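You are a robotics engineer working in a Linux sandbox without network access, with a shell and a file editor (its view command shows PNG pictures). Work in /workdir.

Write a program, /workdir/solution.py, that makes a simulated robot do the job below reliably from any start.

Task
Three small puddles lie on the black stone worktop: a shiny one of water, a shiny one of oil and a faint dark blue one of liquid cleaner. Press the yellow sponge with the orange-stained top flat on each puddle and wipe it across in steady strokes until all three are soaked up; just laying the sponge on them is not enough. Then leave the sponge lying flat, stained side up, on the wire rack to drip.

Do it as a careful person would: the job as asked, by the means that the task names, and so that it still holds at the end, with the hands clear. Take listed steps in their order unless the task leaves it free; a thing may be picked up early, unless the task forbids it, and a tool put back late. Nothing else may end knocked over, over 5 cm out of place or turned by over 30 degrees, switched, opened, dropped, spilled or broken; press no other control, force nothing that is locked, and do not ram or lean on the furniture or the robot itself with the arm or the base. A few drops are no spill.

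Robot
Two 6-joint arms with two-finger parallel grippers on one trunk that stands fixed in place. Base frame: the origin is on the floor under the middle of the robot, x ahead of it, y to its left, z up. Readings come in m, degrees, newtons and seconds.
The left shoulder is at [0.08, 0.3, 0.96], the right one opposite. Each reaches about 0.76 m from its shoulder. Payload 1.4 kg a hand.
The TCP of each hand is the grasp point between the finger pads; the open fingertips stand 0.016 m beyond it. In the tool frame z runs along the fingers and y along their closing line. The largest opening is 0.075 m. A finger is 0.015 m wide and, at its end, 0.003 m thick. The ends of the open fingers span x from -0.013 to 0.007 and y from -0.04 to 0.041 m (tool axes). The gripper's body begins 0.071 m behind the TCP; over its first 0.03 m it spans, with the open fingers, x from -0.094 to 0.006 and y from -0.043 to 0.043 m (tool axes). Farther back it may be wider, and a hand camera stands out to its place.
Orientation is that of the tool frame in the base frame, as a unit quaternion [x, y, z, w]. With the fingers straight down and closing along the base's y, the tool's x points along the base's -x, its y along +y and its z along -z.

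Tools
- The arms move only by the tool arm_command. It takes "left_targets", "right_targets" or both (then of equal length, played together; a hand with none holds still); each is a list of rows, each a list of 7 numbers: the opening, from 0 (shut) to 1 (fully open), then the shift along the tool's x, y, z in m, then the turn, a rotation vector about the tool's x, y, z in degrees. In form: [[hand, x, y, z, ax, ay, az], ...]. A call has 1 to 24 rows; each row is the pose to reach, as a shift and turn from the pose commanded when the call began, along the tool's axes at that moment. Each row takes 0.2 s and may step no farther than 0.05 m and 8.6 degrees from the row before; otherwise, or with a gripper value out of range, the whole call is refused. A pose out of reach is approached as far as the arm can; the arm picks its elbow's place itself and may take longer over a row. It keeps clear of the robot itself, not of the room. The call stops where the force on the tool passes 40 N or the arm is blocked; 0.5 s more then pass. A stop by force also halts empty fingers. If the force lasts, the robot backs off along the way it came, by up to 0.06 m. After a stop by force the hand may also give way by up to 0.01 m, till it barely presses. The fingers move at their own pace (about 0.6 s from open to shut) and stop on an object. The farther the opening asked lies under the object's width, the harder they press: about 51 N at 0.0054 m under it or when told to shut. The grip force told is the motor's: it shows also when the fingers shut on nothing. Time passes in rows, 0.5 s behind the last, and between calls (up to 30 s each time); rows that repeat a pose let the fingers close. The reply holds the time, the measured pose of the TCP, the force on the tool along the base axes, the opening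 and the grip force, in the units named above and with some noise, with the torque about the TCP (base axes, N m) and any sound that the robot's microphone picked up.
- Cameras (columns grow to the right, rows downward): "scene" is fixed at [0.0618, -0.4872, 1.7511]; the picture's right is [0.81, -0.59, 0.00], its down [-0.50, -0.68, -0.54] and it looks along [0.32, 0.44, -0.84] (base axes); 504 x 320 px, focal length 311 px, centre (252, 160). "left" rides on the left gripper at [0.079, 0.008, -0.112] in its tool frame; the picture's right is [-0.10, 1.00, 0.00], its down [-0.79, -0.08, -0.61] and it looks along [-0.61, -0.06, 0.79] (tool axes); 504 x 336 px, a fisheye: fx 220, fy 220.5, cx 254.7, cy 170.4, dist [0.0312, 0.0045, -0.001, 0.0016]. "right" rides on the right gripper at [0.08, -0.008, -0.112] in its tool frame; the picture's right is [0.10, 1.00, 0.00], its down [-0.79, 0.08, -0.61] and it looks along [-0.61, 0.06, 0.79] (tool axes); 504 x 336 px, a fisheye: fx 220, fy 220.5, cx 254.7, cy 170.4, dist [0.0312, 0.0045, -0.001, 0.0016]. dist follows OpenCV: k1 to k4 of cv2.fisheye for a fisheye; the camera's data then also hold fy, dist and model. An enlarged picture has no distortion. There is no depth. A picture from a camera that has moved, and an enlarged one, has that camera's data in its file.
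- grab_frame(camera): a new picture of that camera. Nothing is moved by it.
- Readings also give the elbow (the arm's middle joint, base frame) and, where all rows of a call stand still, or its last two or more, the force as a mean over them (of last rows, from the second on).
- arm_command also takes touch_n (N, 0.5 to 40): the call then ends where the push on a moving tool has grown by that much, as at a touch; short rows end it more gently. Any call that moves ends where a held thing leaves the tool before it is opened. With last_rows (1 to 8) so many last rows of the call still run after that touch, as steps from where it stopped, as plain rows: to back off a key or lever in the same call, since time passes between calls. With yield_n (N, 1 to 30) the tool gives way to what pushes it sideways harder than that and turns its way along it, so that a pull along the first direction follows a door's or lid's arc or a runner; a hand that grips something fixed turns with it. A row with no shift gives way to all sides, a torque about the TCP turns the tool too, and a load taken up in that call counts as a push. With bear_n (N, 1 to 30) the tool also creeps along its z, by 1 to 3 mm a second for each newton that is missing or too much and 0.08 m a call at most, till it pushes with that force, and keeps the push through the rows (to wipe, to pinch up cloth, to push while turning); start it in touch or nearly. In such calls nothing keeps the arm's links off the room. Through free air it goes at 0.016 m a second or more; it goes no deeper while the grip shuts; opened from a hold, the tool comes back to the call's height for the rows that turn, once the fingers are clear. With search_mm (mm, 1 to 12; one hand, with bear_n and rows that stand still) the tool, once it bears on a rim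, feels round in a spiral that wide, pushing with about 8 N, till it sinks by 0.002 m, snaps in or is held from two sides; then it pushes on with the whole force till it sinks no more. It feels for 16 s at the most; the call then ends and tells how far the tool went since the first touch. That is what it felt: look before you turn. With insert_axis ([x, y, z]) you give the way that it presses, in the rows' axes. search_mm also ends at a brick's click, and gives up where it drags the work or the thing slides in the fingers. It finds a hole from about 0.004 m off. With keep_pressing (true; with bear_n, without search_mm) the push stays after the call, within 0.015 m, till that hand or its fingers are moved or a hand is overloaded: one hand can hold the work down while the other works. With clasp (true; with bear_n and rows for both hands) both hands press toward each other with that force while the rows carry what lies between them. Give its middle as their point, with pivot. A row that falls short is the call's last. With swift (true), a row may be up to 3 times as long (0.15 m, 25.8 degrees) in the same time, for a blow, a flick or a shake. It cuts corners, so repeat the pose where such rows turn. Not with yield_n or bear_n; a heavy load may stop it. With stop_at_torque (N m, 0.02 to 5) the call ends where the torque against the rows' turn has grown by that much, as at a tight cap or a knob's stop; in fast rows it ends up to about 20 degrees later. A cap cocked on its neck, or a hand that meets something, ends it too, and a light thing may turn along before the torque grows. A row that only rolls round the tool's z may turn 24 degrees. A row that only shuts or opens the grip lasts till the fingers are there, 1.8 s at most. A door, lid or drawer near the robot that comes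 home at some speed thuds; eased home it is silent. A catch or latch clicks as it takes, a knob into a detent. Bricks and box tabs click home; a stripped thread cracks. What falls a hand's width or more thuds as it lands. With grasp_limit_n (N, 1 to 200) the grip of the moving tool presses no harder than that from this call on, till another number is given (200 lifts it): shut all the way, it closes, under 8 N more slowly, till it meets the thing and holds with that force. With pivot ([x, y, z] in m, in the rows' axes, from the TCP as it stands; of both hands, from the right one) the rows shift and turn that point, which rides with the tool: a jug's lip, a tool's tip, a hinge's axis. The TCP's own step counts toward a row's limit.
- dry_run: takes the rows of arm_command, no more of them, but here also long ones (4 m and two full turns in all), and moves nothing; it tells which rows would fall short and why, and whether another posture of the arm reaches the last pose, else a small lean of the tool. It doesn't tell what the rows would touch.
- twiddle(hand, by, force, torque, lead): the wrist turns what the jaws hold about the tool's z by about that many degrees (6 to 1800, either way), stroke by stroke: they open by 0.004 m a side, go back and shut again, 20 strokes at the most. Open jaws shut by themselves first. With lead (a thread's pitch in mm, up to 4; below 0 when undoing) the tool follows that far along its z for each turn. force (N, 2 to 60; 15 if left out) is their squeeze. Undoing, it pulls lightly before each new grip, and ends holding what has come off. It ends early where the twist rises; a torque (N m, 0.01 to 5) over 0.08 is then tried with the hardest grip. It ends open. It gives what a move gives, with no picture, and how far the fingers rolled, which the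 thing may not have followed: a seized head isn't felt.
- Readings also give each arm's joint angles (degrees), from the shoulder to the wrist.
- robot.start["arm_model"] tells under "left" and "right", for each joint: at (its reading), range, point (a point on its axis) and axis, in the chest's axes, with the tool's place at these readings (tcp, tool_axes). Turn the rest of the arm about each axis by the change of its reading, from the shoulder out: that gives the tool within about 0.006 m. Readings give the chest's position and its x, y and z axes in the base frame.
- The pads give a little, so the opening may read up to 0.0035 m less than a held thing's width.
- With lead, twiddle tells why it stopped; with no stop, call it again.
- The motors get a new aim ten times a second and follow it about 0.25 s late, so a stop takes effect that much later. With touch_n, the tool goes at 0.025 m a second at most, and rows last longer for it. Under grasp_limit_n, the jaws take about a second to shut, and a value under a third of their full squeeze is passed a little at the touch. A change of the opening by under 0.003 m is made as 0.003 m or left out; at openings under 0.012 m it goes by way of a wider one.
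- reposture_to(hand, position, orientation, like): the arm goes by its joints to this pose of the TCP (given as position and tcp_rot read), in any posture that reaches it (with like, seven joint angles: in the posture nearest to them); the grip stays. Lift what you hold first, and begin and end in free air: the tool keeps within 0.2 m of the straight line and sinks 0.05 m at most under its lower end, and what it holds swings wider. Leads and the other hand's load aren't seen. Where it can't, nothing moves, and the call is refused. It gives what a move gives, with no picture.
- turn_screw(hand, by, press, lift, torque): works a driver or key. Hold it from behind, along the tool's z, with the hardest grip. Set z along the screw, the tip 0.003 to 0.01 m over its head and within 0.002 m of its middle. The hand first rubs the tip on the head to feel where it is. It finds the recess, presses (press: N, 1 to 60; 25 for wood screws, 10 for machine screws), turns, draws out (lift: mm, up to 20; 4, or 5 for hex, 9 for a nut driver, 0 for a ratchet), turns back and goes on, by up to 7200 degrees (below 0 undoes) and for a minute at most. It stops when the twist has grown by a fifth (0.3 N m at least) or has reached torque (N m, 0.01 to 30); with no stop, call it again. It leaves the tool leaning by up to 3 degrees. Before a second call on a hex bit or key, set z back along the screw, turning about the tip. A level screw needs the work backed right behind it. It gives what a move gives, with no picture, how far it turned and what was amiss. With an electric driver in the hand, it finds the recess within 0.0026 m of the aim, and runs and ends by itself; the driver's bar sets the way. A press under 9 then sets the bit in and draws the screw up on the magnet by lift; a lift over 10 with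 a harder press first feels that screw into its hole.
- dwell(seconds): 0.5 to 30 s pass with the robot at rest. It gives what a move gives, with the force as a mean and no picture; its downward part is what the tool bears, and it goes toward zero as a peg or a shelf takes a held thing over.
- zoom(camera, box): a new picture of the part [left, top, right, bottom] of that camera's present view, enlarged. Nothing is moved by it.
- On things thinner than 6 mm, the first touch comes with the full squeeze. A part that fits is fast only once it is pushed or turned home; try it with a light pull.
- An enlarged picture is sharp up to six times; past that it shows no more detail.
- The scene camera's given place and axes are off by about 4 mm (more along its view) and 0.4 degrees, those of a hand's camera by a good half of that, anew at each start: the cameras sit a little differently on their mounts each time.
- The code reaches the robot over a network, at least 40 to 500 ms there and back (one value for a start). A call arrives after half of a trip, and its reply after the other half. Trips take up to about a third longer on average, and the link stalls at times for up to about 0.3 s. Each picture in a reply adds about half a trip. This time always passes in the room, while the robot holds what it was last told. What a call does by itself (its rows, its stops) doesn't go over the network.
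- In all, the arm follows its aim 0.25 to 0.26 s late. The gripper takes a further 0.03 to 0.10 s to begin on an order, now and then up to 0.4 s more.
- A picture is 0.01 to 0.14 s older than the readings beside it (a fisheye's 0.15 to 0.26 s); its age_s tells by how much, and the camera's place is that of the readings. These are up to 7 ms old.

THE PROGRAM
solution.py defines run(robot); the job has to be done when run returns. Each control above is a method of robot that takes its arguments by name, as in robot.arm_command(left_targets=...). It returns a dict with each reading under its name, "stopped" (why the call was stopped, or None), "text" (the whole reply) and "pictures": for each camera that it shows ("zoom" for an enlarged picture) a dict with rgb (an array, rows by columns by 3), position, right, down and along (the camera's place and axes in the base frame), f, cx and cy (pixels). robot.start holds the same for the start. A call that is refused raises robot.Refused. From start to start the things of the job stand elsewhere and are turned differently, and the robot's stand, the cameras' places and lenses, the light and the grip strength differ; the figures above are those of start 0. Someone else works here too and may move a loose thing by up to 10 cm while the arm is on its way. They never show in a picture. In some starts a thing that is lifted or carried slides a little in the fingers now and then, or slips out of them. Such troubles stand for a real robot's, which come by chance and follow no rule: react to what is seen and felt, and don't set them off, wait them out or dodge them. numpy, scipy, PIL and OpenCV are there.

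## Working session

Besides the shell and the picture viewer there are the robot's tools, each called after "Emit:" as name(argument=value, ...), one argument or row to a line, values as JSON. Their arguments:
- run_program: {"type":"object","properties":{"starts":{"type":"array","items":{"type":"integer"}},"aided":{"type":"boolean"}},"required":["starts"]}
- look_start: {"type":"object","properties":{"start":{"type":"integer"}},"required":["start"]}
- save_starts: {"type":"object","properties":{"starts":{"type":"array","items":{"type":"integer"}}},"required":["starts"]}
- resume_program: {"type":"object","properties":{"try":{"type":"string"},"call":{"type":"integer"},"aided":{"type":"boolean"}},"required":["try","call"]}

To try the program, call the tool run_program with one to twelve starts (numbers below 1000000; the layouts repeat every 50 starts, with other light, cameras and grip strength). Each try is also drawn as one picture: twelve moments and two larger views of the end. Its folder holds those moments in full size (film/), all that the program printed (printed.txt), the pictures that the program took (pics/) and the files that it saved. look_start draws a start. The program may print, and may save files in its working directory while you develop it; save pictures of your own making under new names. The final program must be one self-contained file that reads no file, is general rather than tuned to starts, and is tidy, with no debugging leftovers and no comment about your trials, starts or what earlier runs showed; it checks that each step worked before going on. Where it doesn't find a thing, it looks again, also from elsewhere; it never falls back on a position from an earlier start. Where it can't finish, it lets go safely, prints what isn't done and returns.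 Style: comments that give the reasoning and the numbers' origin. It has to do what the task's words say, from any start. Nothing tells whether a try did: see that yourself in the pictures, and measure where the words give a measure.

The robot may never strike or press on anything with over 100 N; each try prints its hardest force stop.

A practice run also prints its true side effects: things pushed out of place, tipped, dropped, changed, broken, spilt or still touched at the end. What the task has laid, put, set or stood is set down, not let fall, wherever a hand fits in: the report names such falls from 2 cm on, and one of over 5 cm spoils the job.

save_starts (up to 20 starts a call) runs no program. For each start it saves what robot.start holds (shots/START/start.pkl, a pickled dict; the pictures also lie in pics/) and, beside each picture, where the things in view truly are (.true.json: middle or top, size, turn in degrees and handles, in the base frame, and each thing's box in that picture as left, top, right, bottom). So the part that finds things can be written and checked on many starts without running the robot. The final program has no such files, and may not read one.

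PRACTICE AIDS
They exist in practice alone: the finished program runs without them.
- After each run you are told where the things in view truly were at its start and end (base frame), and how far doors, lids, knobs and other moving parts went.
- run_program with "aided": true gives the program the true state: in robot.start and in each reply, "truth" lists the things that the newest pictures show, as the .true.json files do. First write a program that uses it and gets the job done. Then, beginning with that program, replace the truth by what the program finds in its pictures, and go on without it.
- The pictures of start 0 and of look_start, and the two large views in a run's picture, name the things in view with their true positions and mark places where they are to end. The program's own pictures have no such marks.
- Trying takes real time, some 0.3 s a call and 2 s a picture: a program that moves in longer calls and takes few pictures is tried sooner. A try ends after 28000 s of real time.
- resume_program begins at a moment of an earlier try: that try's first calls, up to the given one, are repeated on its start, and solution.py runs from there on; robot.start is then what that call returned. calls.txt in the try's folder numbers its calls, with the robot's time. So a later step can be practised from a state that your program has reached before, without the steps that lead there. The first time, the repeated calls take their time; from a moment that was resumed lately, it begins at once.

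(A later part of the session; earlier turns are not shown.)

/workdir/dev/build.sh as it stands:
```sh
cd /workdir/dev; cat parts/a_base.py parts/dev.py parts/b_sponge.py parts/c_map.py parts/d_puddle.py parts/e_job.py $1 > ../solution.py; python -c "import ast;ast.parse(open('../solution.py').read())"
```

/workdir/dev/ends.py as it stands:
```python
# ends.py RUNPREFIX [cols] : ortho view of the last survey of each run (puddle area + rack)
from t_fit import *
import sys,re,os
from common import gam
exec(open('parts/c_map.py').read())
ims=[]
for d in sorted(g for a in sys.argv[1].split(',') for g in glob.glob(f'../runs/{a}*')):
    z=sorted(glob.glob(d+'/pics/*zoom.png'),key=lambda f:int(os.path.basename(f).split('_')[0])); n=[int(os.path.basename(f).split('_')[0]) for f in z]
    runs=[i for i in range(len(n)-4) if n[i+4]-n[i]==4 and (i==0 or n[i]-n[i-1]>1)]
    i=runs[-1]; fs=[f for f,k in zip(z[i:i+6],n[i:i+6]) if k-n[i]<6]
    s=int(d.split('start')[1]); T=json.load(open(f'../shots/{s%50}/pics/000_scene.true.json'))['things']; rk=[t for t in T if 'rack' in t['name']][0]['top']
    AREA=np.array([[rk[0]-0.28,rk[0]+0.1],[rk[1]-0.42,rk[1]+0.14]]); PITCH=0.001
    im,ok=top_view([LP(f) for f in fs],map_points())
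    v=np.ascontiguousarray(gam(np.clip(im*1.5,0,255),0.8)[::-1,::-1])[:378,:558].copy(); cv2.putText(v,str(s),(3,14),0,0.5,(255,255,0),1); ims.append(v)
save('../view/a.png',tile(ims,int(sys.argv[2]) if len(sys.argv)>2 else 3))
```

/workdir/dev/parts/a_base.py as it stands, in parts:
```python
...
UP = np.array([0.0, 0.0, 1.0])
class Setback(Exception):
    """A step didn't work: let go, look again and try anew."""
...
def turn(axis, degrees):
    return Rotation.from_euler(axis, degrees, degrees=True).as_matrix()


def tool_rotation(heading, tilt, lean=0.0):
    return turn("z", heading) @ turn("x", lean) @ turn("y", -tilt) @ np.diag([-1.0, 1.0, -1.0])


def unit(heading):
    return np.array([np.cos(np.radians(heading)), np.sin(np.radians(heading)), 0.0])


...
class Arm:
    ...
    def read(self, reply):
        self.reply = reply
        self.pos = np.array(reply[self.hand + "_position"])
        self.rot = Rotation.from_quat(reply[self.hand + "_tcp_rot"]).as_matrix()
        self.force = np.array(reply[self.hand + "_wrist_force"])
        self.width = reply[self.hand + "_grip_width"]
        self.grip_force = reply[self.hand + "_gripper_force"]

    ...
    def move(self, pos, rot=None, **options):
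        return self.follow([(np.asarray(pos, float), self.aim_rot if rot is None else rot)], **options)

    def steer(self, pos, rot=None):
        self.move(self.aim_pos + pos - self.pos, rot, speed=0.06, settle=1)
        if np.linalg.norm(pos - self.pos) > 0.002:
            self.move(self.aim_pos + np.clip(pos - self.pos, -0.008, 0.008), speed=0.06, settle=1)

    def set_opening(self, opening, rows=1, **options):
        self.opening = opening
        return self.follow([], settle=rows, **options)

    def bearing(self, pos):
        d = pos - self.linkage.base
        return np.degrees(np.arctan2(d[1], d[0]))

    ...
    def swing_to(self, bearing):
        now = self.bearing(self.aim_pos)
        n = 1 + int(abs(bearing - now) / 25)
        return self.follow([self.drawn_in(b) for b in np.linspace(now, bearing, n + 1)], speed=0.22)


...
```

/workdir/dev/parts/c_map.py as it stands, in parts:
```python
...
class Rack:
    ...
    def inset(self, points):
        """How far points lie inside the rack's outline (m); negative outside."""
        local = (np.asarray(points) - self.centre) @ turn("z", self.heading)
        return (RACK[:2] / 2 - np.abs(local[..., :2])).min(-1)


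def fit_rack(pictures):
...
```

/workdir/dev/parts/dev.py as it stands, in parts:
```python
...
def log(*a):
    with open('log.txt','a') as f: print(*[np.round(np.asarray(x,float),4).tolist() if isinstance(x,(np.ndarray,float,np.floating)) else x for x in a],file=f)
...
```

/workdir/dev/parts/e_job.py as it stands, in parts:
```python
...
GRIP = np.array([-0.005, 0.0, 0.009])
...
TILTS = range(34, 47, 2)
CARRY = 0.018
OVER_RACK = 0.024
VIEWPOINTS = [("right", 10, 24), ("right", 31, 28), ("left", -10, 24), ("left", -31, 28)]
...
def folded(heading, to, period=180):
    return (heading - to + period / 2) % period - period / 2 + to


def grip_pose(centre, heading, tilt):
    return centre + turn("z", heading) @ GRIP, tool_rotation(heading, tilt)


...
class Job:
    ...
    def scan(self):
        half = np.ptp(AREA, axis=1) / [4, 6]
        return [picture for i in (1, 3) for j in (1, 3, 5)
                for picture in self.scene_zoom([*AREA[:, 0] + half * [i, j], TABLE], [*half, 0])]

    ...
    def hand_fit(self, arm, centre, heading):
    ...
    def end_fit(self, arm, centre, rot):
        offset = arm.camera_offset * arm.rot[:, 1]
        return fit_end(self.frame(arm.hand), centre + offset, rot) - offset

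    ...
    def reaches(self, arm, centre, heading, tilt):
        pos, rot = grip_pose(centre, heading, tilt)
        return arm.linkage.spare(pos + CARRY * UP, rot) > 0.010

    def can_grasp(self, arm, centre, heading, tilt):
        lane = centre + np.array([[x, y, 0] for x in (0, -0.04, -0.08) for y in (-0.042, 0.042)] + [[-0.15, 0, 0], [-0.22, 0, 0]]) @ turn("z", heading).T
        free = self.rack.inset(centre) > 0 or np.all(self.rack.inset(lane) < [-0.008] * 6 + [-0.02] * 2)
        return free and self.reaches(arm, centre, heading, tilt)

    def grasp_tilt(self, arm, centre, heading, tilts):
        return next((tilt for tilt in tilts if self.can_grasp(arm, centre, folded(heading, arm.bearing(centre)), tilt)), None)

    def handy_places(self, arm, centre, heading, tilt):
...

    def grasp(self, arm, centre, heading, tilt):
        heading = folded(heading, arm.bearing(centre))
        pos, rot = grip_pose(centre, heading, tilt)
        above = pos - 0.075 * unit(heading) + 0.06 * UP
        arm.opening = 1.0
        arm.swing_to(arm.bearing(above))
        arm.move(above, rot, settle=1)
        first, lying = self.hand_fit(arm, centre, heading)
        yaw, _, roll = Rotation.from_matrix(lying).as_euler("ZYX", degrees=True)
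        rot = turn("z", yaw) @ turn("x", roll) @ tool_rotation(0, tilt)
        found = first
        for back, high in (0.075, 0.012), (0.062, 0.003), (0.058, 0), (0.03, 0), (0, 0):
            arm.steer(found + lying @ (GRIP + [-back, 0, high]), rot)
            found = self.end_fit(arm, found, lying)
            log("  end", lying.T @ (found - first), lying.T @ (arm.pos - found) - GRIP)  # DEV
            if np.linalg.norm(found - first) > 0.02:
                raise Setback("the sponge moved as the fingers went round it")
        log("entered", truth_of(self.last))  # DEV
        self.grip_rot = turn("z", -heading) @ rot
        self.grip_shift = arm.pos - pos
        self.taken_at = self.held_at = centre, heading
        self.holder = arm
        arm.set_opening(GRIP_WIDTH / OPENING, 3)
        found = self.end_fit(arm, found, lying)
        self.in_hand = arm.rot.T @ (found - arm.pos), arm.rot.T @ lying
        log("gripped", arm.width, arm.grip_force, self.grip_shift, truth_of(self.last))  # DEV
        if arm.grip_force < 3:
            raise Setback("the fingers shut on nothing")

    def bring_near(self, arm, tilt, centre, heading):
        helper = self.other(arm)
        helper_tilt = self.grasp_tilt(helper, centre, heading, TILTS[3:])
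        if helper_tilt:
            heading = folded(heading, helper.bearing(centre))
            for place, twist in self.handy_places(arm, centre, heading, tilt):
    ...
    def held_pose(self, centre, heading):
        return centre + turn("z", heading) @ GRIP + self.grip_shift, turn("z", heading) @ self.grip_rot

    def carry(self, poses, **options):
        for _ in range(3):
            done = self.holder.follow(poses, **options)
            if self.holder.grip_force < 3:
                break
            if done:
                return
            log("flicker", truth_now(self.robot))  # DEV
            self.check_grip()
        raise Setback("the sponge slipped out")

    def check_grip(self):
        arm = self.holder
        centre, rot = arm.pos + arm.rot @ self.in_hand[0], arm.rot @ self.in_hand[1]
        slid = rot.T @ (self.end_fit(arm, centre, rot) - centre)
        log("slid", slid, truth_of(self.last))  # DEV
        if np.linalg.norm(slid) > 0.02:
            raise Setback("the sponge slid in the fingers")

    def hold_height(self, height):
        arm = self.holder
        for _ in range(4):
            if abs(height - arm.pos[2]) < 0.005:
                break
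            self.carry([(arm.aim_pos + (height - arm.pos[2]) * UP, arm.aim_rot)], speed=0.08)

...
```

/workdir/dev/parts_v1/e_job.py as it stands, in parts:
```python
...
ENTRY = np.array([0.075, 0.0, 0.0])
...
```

```bash
cd /workdir/dev; python - <<'E'
s=open('parts/a_base.py').read()
a=s.index('    def steer'); b=s.index('    def set_opening')
s=s[:a]+'''    def nudge(self, shift, rot=None):
        return self.move(self.aim_pos + shift, rot, speed=0.05, settle=1)

'''+s[b:]
open('parts/a_base.py','w').write(s)

s=open('parts/e_job.py').read()
a=s.index('    def grasp(self'); b=s.index('        log("entered"')
s=s[:a]+'''    def grasp(self, arm, centre, heading, tilt):
        heading = folded(heading, arm.bearing(centre))
        pos, rot = grip_pose(centre, heading, tilt)
        above = pos - 0.09 * unit(heading) + 0.06 * UP
        arm.opening = 1.0
        arm.swing_to(arm.bearing(above))
        arm.move(above, rot, settle=1)
        first, lying = self.hand_fit(arm, centre, heading)
        yaw, _, roll = Rotation.from_matrix(lying).as_euler("ZYX", degrees=True)
        rot = turn("z", yaw) @ turn("x", roll) @ tool_rotation(0, tilt)
        found = first

        def miss(back, high):
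            return GRIP + [-back, 0, high] - lying.T @ (arm.pos - found)

        def step(shift):
            arm.nudge(lying @ shift, rot)
            seen = self.end_fit(arm, found, lying)
            log("  end", lying.T @ (seen - first), lying.T @ (arm.pos - seen) - GRIP)  # DEV
            if np.linalg.norm(seen - first) > 0.02:
                raise Setback("the sponge moved as the fingers went round it")
            return seen

        for back in 0.092, 0.079, 0.066:
            found = step(miss(back, ENTRY))
        for _ in range(3):
            if abs(miss(0, 0)[1]) > 0.003:
                found = step(miss(0, 0) * [0, 1, 0])
        for back in 0.044, 0.022, 0:
            found = step(miss(back, ENTRY))
        for _ in range(5):
            if miss(0, 0)[2] < -0.002:
                found = step(np.maximum(miss(0, 0), -0.009) * [0, 1, 1])
'''+s[b:]
s=s.replace("CARRY = 0.018\n","ENTRY = 0.015\nCARRY = 0.018\n")
a=s.index('    def can_grasp'); b=s.index('    def grasp_tilt')
s=s[:a]+'''    def can_grasp(self, arm, centre, heading, tilt):
        level = turn("z", heading)
        fingers = centre + np.array([[x, y, 0] for x in (-0.015, 0.015) for y in (-0.042, 0.042)]) @ level.T
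        camera = centre + np.array([[-0.15, 0, 0], [-0.24, 0, 0]]) @ level.T
        free = self.rack.inset(fingers).max() < -0.008 and (tilt <= 42 or self.rack.inset(camera).max() < -0.02)
        return (free or self.rack.inset(centre) > 0) and self.reaches(arm, centre, heading, tilt)

'''+s[b:]
s=s.replace('''        self.check_grip()
        self.hold_height(self.held_pose(centre, heading)[0][2] - 0.002)''','''        self.check_grip()
        if self.rack.inset(centre) > 0:  # DEV
            rack, score = fit_rack(self.scan())  # DEV
            log("rack with arm", rack.centre - self.rack.centre, rack.heading, score)  # DEV
        self.hold_height(self.held_pose(centre, heading)[0][2] - 0.002)''')
open('parts/e_job.py','w').write(s)
E
sh build.sh
```

```text
(no output)
```

Emit:
run_program(
  starts=[212,214,215,218,219,221,223,228,229,248],
)

```text
start 212: the program ran to its end; ended at 342 s after 301 calls; force stops 0; side effects: none; picture: runs/021_start212/film.png
truly, at the start (base frame, m): sponge middle [0.568, -0.035, 0.917]; drying rack top [0.6, 0.16, 0.918], turned 0.0 degrees; drying rack middle [0.6, 0.16, 0.909], turned 0.0 degrees
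truly, at the end (base frame, m): sponge middle [0.521, 0.128, 0.935]; drying rack top [0.6, 0.16, 0.918], turned 0.0 degrees
truly, parts that move: top left island unit drawer slides from 0 (shut) to 475 (open) mm: 0 at the start, 0 to 0 on the way, 0 at the end; second left island unit drawer slides from 0 (shut) to 475 (open) mm: 0 at the start, 0 to 0 on the way, 0 at the end; third left island unit drawer slides from 0 (shut) to 475 (open) mm: 0 at the start, 0 to 0 on the way, 0 at the end; middle island unit drawer slides from 0 (shut) to 475 (open) mm: 0 at the start, 0 to 0 on the way, 0 at the end
wet [] missing set()

start 214: the program ran to its end; ended at 455 s after 331 calls; force stops 0; side effects: none; picture: runs/021_start214/film.png
truly, at the start (base frame, m): sponge middle [0.554, -0.087, 0.917]; drying rack top [0.6, 0.11, 0.918], turned 0.0 degrees; drying rack middle [0.6, 0.11, 0.909], turned 0.0 degrees
truly, at the end (base frame, m): sponge middle [0.512, 0.079, 0.935]; drying rack top [0.6, 0.11, 0.918], turned 0.0 degrees
truly, parts that move: top left island unit drawer slides from 0 (shut) to 475 (open) mm: 0 at the start, 0 to 0 on the way, 0 at the end; second left island unit drawer slides from 0 (shut) to 475 (open) mm: 0 at the start, 0 to 0 on the way, 0 at the end; third left island unit drawer slides from 0 (shut) to 475 (open) mm: 0 at the start, 0 to 0 on the way, 0 at the end
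wet [] missing set()

start 215: the program ran to its end; ended at 532 s after 376 calls; force stops 0; side effects: none; picture: runs/021_start215/film.png
truly, at the start (base frame, m): sponge middle [0.653, -0.078, 0.917]; drying rack top [0.65, 0.11, 0.918], turned 0.0 degrees; drying rack middle [0.65, 0.11, 0.909], turned 0.0 degrees; top left island unit drawer middle [0.617, -0.09, 0.769], slid to 0.0 (shut 0.0, open 0.475)
truly, at the end (base frame, m): sponge middle [0.561, 0.072, 0.935]; drying rack top [0.65, 0.11, 0.918], turned 0.0 degrees
truly, parts that move: top left island unit drawer slides from 0 (shut) to 475 (open) mm: 0 at the start, 0 to 0 on the way, 0 at the end; second left island unit drawer slides from 0 (shut) to 475 (open) mm: 0 at the start, 0 to 0 on the way, 0 at the end; third left island unit drawer slides from 0 (shut) to 475 (open) mm: 0 at the start, 0 to 0 on the way, 0 at the end
wet [] missing set()

start 218: the program ran to its end; ended at 379 s after 287 calls; force stops 0; side effects: none; picture: runs/021_start218/film.png
truly, at the start (base frame, m): sponge middle [0.562, -0.038, 0.917]; drying rack top [0.6, 0.16, 0.918], turned 0.0 degrees; drying rack middle [0.6, 0.16, 0.909], turned 0.0 degrees
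truly, at the end (base frame, m): sponge middle [0.527, 0.128, 0.935]; drying rack top [0.6, 0.16, 0.918], turned 0.0 degrees
truly, parts that move: top left island unit drawer slides from 0 (shut) to 475 (open) mm: 0 at the start, 0 to 0 on the way, 0 at the end; second left island unit drawer slides from 0 (shut) to 475 (open) mm: 0 at the start, 0 to 0 on the way, 0 at the end; third left island unit drawer slides from 0 (shut) to 475 (open) mm: 0 at the start, 0 to 0 on the way, 0 at the end; middle island unit drawer slides from 0 (shut) to 475 (open) mm: 0 at the start, 0 to 0 on the way, 0 at the end
wet [] missing set()

start 219: the program ran to its end; ended at 486 s after 406 calls; force stops 0; side effects: none; picture: runs/021_start219/film.png
truly, at the start (base frame, m): sponge middle [0.651, -0.032, 0.917]; drying rack top [0.65, 0.16, 0.918], turned 0.0 degrees; drying rack middle [0.65, 0.16, 0.909], turned 0.0 degrees; top left island unit drawer middle [0.617, -0.04, 0.769], slid to 0.0 (shut 0.0, open 0.475)
truly, at the end (base frame, m): sponge middle [0.554, 0.2, 0.935]; drying rack top [0.65, 0.16, 0.918], turned 0.0 degrees
truly, parts that move: top left island unit drawer slides from 0 (shut) to 475 (open) mm: 0 at the start, 0 to 0 on the way, 0 at the end; second left island unit drawer slides from 0 (shut) to 475 (open) mm: 0 at the start, 0 to 0 on the way, 0 at the end; third left island unit drawer slides from 0 (shut) to 475 (open) mm: 0 at the start, 0 to 0 on the way, 0 at the end
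wet [] missing set()

start 221: the program ran to its end; ended at 389 s after 334 calls; force stops 0; side effects: none; picture: runs/021_start221/film.png
truly, at the start (base frame, m): sponge middle [0.589, -0.027, 0.917]; drying rack top [0.6, 0.16, 0.918], turned 0.0 degrees; drying rack middle [0.6, 0.16, 0.909], turned 0.0 degrees
truly, at the end (base frame, m): sponge middle [0.505, 0.115, 0.935]; drying rack top [0.6, 0.16, 0.918], turned 0.0 degrees
truly, parts that move: top left island unit drawer slides from 0 (shut) to 475 (open) mm: 0 at the start, 0 to 0 on the way, 0 at the end; second left island unit drawer slides from 0 (shut) to 475 (open) mm: 0 at the start, 0 to 0 on the way, 0 at the end; third left island unit drawer slides from 0 (shut) to 475 (open) mm: 0 at the start, 0 to 0 on the way, 0 at the end
wet [] missing set()

start 223: the program ran to its end; ended at 424 s after 397 calls; force stops 0; side effects: none; picture: runs/021_start223/film.png
truly, at the start (base frame, m): sponge middle [0.591, -0.045, 0.917]; drying rack top [0.6, 0.16, 0.918], turned 0.0 degrees; drying rack middle [0.6, 0.16, 0.909], turned 0.0 degrees
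truly, at the end (base frame, m): sponge middle [0.517, 0.131, 0.935]; drying rack top [0.6, 0.16, 0.918], turned 0.0 degrees
truly, parts that move: top left island unit drawer slides from 0 (shut) to 475 (open) mm: 0 at the start, 0 to 0 on the way, 0 at the end; second left island unit drawer slides from 0 (shut) to 475 (open) mm: 0 at the start, 0 to 0 on the way, 0 at the end; third left island unit drawer slides from 0 (shut) to 475 (open) mm: 0 at the start, 0 to 0 on the way, 0 at the end; middle island unit drawer slides from 0 (shut) to 475 (open) mm: 0 at the start, 0 to 0 on the way, 0 at the end
wet [] missing set()

start 228: the program ran to its end; ended at 368 s after 328 calls; force stops 0; side effects: none; picture: runs/021_start228/film.png
truly, at the start (base frame, m): sponge middle [0.55, -0.038, 0.917]; drying rack top [0.6, 0.16, 0.918], turned 0.0 degrees; drying rack middle [0.6, 0.16, 0.909], turned 0.0 degrees
truly, at the end (base frame, m): sponge middle [0.517, 0.142, 0.935]; drying rack top [0.6, 0.16, 0.918], turned 0.0 degrees
truly, parts that move: top left island unit drawer slides from 0 (shut) to 475 (open) mm: 0 at the start, 0 to 0 on the way, 0 at the end; second left island unit drawer slides from 0 (shut) to 475 (open) mm: 0 at the start, 0 to 0 on the way, 0 at the end; third left island unit drawer slides from 0 (shut) to 475 (open) mm: 0 at the start, 0 to 0 on the way, 0 at the end; middle island unit drawer slides from 0 (shut) to 475 (open) mm: 0 at the start, 0 to 0 on the way, 0 at the end
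wet [] missing set()

start 229: the program ran to its end; ended at 500 s after 401 calls; force stops 0; side effects: none; picture: runs/021_start229/film.png
truly, at the start (base frame, m): sponge middle [0.657, -0.091, 0.917]; drying rack top [0.65, 0.11, 0.918], turned 0.0 degrees; drying rack middle [0.65, 0.11, 0.909], turned 0.0 degrees; top left island unit drawer middle [0.617, -0.09, 0.769], slid to 0.0 (shut 0.0, open 0.475)
truly, at the end (base frame, m): sponge middle [0.548, 0.089, 0.935]; drying rack top [0.65, 0.11, 0.918], turned 0.0 degrees
truly, parts that move: top left island unit drawer slides from 0 (shut) to 475 (open) mm: 0 at the start, 0 to 0 on the way, 0 at the end; second left island unit drawer slides from 0 (shut) to 475 (open) mm: 0 at the start, 0 to 0 on the way, 0 at the end; third left island unit drawer slides from 0 (shut) to 475 (open) mm: 0 at the start, 0 to 0 on the way, 0 at the end
wet [] missing set()

start 248: the program ran to its end; ended at 411 s after 383 calls; force stops 0; side effects: none; picture: runs/021_start248/film.png
truly, at the start (base frame, m): sponge middle [0.614, 0.016, 0.917]; drying rack top [0.65, 0.21, 0.918], turned 0.0 degrees; drying rack middle [0.65, 0.21, 0.909], turned 0.0 degrees; top left island unit drawer middle [0.617, 0.01, 0.769], slid to 0.0 (shut 0.0, open 0.475); middle island unit drawer middle [0.617, -0.6, 0.768], slid to 0.0 (shut 0.0, open 0.475)
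truly, at the end (base frame, m): sponge middle [0.565, 0.25, 0.935]; drying rack top [0.65, 0.21, 0.918], turned 0.0 degrees
truly, parts that move: top left island unit drawer slides from 0 (shut) to 475 (open) mm: 0 at the start, 0 to 0 on the way, 0 at the end; middle island unit drawer slides from 0 (shut) to 475 (open) mm: 0 at the start, 0 to 0 on the way, 0 at the end; second left island unit drawer slides from 0 (shut) to 475 (open) mm: 0 at the start, 0 to 0 on the way, 0 at the end; third left island unit drawer slides from 0 (shut) to 475 (open) mm: 0 at the start, 0 to 0 on the way, 0 at the end
wet [] missing set()
```

```bash
cd /workdir/dev; cat > stats.py <<'E'
import sys,re,glob,numpy as np
for d in sorted(g for a in sys.argv[1].split(',') for g in glob.glob(f'../runs/{a}*')):
    L=open(d+'/log.txt').read()
    f=lambda p:np.round(np.array([eval(m) for m in re.findall(p,L)])*1000).astype(int)
    s=f(r'slid (\[.*?\])'); e=f(r'end \[.*?\] (\[.*?\])\nentered')
    print(d.split('start')[1],'slid',np.abs(s).max(0).tolist() if len(s) else '','entry',e.tolist(),'gf',*re.findall(r'gripped \S+ (\S+)',L),'flick',L.count('flicker'),'drag',L.count('\ndrag'),'relay',L.count('\nrelay'),'rem',[list(eval(m).values()) for m in re.findall(r'remains (.*)',L)],'inset',*re.findall(r'inset (\S+)',L),'arm',*re.findall(r'rack with arm (.*)',L))
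    for m in re.findall(r'SETBACK.*',L): print('     ',m[:120])
E
python stats.py 021; python ends.py 021 4
```

```text
212 slid [6, 1, 12] entry [[-2, 0, -3], [1, 0, 0]] gf 9.8 9.6 flick 0 drag 0 relay 0 rem [[0, 0, 0]] inset 0.0444 arm [0.0019, -0.0031, 0.0] -1.1471 0.2152
214 slid [2, 2, 5] entry [[-1, 1, 0], [-2, 0, -1]] gf 6.6 9.2 flick 0 drag 0 relay 0 rem [[0, 0, 0]] inset 0.0517 arm [0.0131, -0.0002, 0.0] -0.836 0.3847
215 slid [3, 2, 7] entry [[-3, -1, -3], [0, -2, 0]] gf 10.2 8.6 flick 0 drag 1 relay 0 rem [[0, 0, 0]] inset 0.0448 arm [-0.0007, -0.0002, 0.0] -0.0673 0.3698
218 slid [2, 1, 5] entry [[-3, -1, -2], [1, 0, 2]] gf 8.0 8.8 flick 0 drag 0 relay 0 rem [[0, 63, 0]] inset 0.0488 arm [0.0054, 0.0, 0.0] -0.1539 0.4044
219 slid [2, 0, 6] entry [[0, -1, 1], [-1, 0, -1], [0, 1, -8]] gf 8.9 9.0 10.3 flick 0 drag 1 relay 1 rem [[0, 109, 0], [0, 108, 0], [0, 63, 0]] inset 0.0502 arm [0.0003, 0.0019, 0.0] -0.5374 0.1249
221 slid [2, 3, 6] entry [[-1, 0, -2], [0, -1, 1]] gf 9.7 8.8 flick 0 drag 0 relay 0 rem [[0, 0, 0]] inset 0.0454 arm [0.0132, 0.0003, 0.0] 1.2311 0.3883
223 slid [1, 2, 6] entry [[1, 0, 0], [1, 0, -1]] gf 9.2 9.9 flick 25 drag 0 relay 0 rem [[0, 0, 0]] inset 0.0486 arm [0.002, 0.0009, 0.0] -1.0455 0.2002
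228 slid [2, 2, 5] entry [[-2, 1, 2], [0, 1, 0]] gf 7.7 8.7 flick 0 drag 1 relay 0 rem [[0, 0, 0]] inset 0.0504 arm [-0.0005, -0.0, 0.0] -0.3853 0.3826
229 slid [4, 1, 8] entry [[-3, -1, 2], [-3, 0, 0]] gf 7.9 8.2 flick 0 drag 1 relay 0 rem [[0, 0, 0]] inset 0.0467 arm [0.0164, -0.0002, 0.0] 0.0393 0.4118
248 slid [3, 1, 7] entry [[0, 0, 1], [-1, 0, 0], [-2, 1, -3]] gf 7.1 9.2 10.0 flick 0 drag 0 relay 1 rem [[0, 0, 0]] inset 0.0561 arm [0.0003, 0.0002, 0.0] -0.3487 0.3626
```

View /workdir/view/a.png

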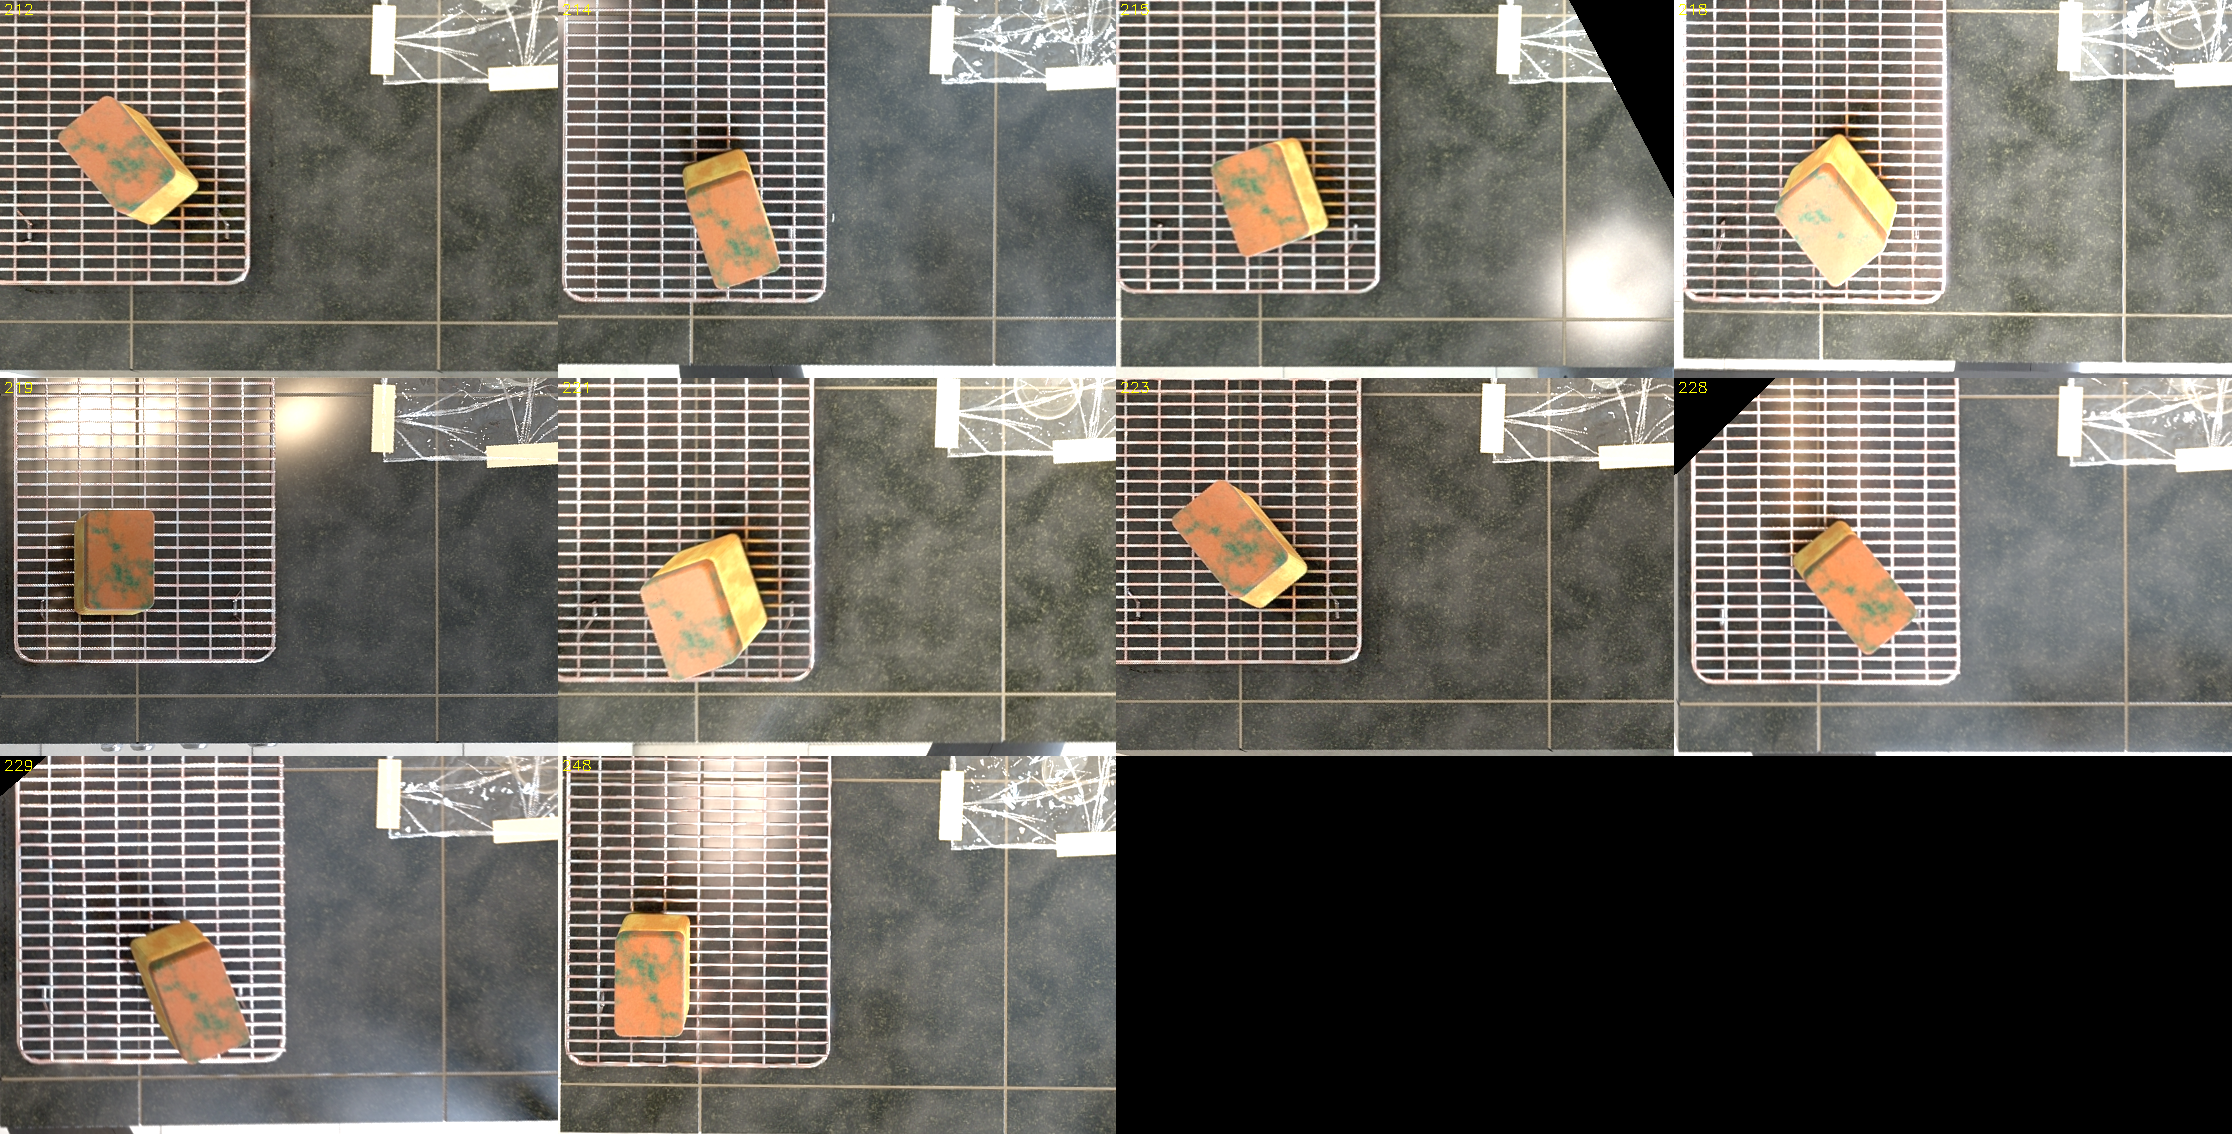

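```bash
cd /workdir/dev; ls; wc -l parts/*; cat parts/a_base.py parts/dev.py
```

```text
build.sh
common.py
e1.py
e2.py
e3.py
e4.py
e5.py
e6.py
e7.py
e8.py
e9.py
ends.py
kin.py
lg.sh
lib0.py
look.py
parts
parts_v1
sheet.py
stats.py
t_col.py
t_corr.py
t_end.py
t_fing.py
t_fing2.py
t_fing3.py
t_fit.py
t_hand.py
t_ik.py
t_low.py
t_mos.py
t_occ.py
t_plan.py
t_plan2.py
t_pud.py
t_rack.py
t_size.py
v1.py
x1.py
x2.py
x3.py
  163 parts/a_base.py
  144 parts/b_sponge.py
   91 parts/c_map.py
   80 parts/d_puddle.py
   33 parts/dev.py
  442 parts/e_job.py
  953 total
import itertools

import numpy as np
import cv2
from scipy import ndimage
from scipy.optimize import least_squares, minimize
from scipy.spatial.transform import Rotation

TABLE = 0.900
OPENING = 0.075
UP = np.array([0.0, 0.0, 1.0])


class Setback(Exception):
    """A step didn't work: let go, look again and try anew."""


class GiveUp(Exception):
    """Trying anew won't help."""


def turn(axis, degrees):
    return Rotation.from_euler(axis, degrees, degrees=True).as_matrix()


def tool_rotation(heading, tilt, lean=0.0):
    return turn("z", heading) @ turn("x", lean) @ turn("y", -tilt) @ np.diag([-1.0, 1.0, -1.0])


def unit(heading):
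    return np.array([np.cos(np.radians(heading)), np.sin(np.radians(heading)), 0.0])


def angle_between(a, b):
    return np.degrees(Rotation.from_matrix(a.T @ b).magnitude())


class Linkage:
    def __init__(self, start, hand):
        model = start["arm_model"][hand]
        point = np.array(model["point"]) + start["chest position"]
        axis = np.array(model["axis"])
        self.range = np.array(model["range"])
        self.base = point[0]
        self.shoulder_out = np.linalg.norm((point[1] - point[0])[:2])
        self.shoulder_z = point[1][2]
        upper, fore = point[3] - point[1], point[4] - point[3]
        self.upper, self.fore = np.linalg.norm(upper), np.linalg.norm(fore)
        self.elbow_zero = model["at"][3] - np.degrees(np.arccos(upper @ fore / self.upper / self.fore))
        wrist = point[6] + axis[6] * ((point[5] - point[6]) @ axis[6])
        self.wrist_link = np.linalg.norm(wrist - point[4])
        self.wrist_in_tool = np.array(model["tool_axes"]) @ (wrist - model["tcp"] - start["chest position"])

    def solve(self, pos, rot):
        wrist = pos + rot @ self.wrist_in_tool
        out = (wrist - self.base) * [1, 1, 0]
        radius = np.linalg.norm(out)
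        out /= radius
        side = np.cross(UP, out)
        z = rot[:, 2]
        yaw = np.arcsin(np.clip(z @ side, -1, 1))
        pitch = np.arctan2(z @ out, -z[2])
        r = radius - self.wrist_link * np.sin(pitch) - self.shoulder_out
        h = wrist[2] + self.wrist_link * np.cos(pitch) - self.shoulder_z
        span = np.hypot(r, h)
        bend = np.arccos(np.clip((span**2 - self.upper**2 - self.fore**2) / (2 * self.upper * self.fore), -1, 1))
        shoulder = np.arctan2(r, h) - np.arctan2(self.fore * np.sin(bend), self.upper + self.fore * np.cos(bend))
        level = side - z * (z @ side)
        roll = np.arctan2(np.cross(level, rot[:, 1]) @ z, level @ rot[:, 1])
        shoulder, elbow = np.degrees(shoulder), np.degrees(bend) + self.elbow_zero
        return self.upper + self.fore - span, np.array([shoulder, elbow, 180 - np.degrees(pitch) - shoulder - elbow, 90 - np.degrees(yaw), np.degrees(roll)])

    def spare(self, pos, rot):
        """Reach left over at this pose (m); a degree from a joint's limit counts as 2 mm."""
        slack, joints = self.solve(pos, rot)
        low, high = self.range[[1, 4, 5, 6]].T
        joints = joints[[0, 2, 3, 4]]
        return min(slack, 0.002 * np.min(np.minimum(joints - low, high - joints)))


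class Arm:
    def __init__(self, robot, hand):
        self.robot, self.hand = robot, hand
        self.linkage = Linkage(robot.start, hand)
        self.outward = 1 if hand == "left" else -1
        self.camera_offset = 0.0
        self.read(robot.start)
        self.opening = float(np.clip(self.width / OPENING, 0, 1))
        self.resync()

    def read(self, reply):
        self.reply = reply
        self.pos = np.array(reply[self.hand + "_position"])
        self.rot = Rotation.from_quat(reply[self.hand + "_tcp_rot"]).as_matrix()
        self.force = np.array(reply[self.hand + "_wrist_force"])
        self.width = reply[self.hand + "_grip_width"]
        self.grip_force = reply[self.hand + "_gripper_force"]

    def resync(self):
        self.aim_pos, self.aim_rot = self.pos.copy(), self.rot.copy()

    def rows_to(self, poses, speed):
        steps = []
        pos0, rot0 = self.aim_pos, self.aim_rot
        for pos, rot in poses:
            pos = pos - unit(self.bearing(pos)) * max(0, 0.002 - self.linkage.solve(pos, rot)[0])
            spin = Rotation.from_matrix(rot0.T @ rot).as_rotvec()
            n = int(np.ceil(max(np.linalg.norm(pos - pos0) / (0.2 * speed), np.degrees(np.linalg.norm(spin)) / 7, 1e-6)))
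            steps += [(pos0 + (pos - pos0) * k / n, rot0 @ Rotation.from_rotvec(spin * k / n).as_matrix()) for k in range(1, n + 1)]
            pos0, rot0 = pos, rot
        return steps

    def follow(self, poses, speed=0.2, settle=0, **options):
        steps = self.rows_to(poses, speed)
        steps += [steps[-1] if steps else (self.aim_pos, self.aim_rot)] * settle
        for first in range(0, len(steps), 24):
            chunk = steps[first:first + 24]
            rows = [[self.opening, *(self.aim_rot.T @ (pos - self.aim_pos)).tolist(),
                     *Rotation.from_matrix(self.aim_rot.T @ rot).as_rotvec(degrees=True).tolist()] for pos, rot in chunk]
            reply = self.robot.arm_command(**{self.hand + "_targets": rows}, **options)
            self.read(reply)
            self.aim_pos, self.aim_rot = chunk[-1][0].copy(), chunk[-1][1]
            show(self)  # DEV
            if reply["stopped"]:
                self.resync()
                if "left the tool" in reply["stopped"]:
                    return False
                raise Setback(f"the {self.hand} arm ran into something")
        return True

    def move(self, pos, rot=None, **options):
        return self.follow([(np.asarray(pos, float), self.aim_rot if rot is None else rot)], **options)

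    def nudge(self, shift, rot=None):
        return self.move(self.aim_pos + shift, rot, speed=0.05, settle=1)

    def set_opening(self, opening, rows=1, **options):
        self.opening = opening
        return self.follow([], settle=rows, **options)

    def bearing(self, pos):
        d = pos - self.linkage.base
        return np.degrees(np.arctan2(d[1], d[0]))

    def drawn_in(self, bearing):
        return (self.linkage.base * [1, 1, 0] + 0.28 * unit(bearing) + 1.04 * UP), tool_rotation(bearing, 12)

    def swing_to(self, bearing):
        now = self.bearing(self.aim_pos)
        n = 1 + int(abs(bearing - now) / 25)
        return self.follow([self.drawn_in(b) for b in np.linspace(now, bearing, n + 1)], speed=0.22)


def project(picture, points):
    d = np.asarray(points, float) - picture["position"]
    x, y, z = d @ picture["right"], d @ picture["down"], d @ picture["along"]
    if picture.get("model") == "fisheye":
        r = np.hypot(x, y) + 1e-12
        theta = np.arctan2(r, z)
        scale = theta * (1 + sum(k * theta ** (2 * i + 2) for i, k in enumerate(picture["dist"]))) / r
    else:
        scale = 1 / np.maximum(z, 1e-3)
    return np.stack([picture["cx"] + picture["f"] * x * scale, picture["cy"] + picture.get("fy", picture["f"]) * y * scale], -1)
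def show(s,tag=''):
    z=s.rot[:,2]; y=s.rot[:,1]; r=s.reply
    dv=Rotation.from_matrix(s.rot@s.aim_rot.T).as_rotvec(degrees=True)
    log(f"  {s.hand[0]} t={r['clock']:.1f} p={np.round(s.pos,3).tolist()} off={np.round(1000*(s.pos-s.aim_pos)).astype(int).tolist()} rot={np.round(dv).astype(int).tolist()} tilt={np.degrees(np.arccos(-z[2])):.0f} hd={np.degrees(np.arctan2(-y[0],y[1])):.0f} F={s.force.tolist()} w={s.width} gf={s.grip_force}"+(f" STOP {r['stopped']}" if r['stopped'] else ''))
def tr(r,name='sponge'):
    for t in r.get('truth',[]):
        if t['name']==name and 'centre' in t: return t
def true_pose(t):
    c=np.array(t['corners'])[:,:2]; e=c[0]-c[1]; f=c[1]-c[2]
    if np.linalg.norm(f)>np.linalg.norm(e): e=f
    h=np.degrees(np.arctan2(e[1],e[0])); h=(h+60)%180-60
    return np.array(t['centre']),h
def zoom_at(robot,c,half,hz=0.0):
    sc=robot.start['pictures']['scene']
    uv=project(sc,[np.array(c)+[a*half,b*half,d*hz] for a in(-1,1) for b in(-1,1) for d in (-1,1)])
    box=[int(max(0,uv[:,0].min())),int(max(0,uv[:,1].min())),int(min(504,uv[:,0].max())),int(min(320,uv[:,1].max()))]
    if box[2]-box[0]<10 or box[3]-box[1]<10: return {}
    return robot.zoom(camera='scene',box=box)
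def peek(robot,a,half=0.07,c=None):
    r=zoom_at(robot,a.pos if c is None else c,half,0.02); t=tr(r)
    if t: log('     truth',t['centre'],round(true_pose(t)[1],1),t['top_z'],[c[2] for c in t['corners']],'rel',np.round(np.array(t['centre'])-a.pos,4))
    return r

def log(*a):
    with open('log.txt','a') as f: print(*[np.round(np.asarray(x,float),4).tolist() if isinstance(x,(np.ndarray,float,np.floating)) else x for x in a],file=f)
def truth_now(robot,name='sponge'):
    if 'truth' not in robot.start: return ''
    T=robot.grab_frame(camera='scene')
    if name!='sponge': return [(t['top'],t['yaw']) for t in T['truth'] if t['name']==name and 'top' in t]
    return truth_of(T)
def truth_of(T):
    t=tr(T)
    return (t['centre'],round(float(true_pose(t)[1]),1),t['top_z']) if t else None
```

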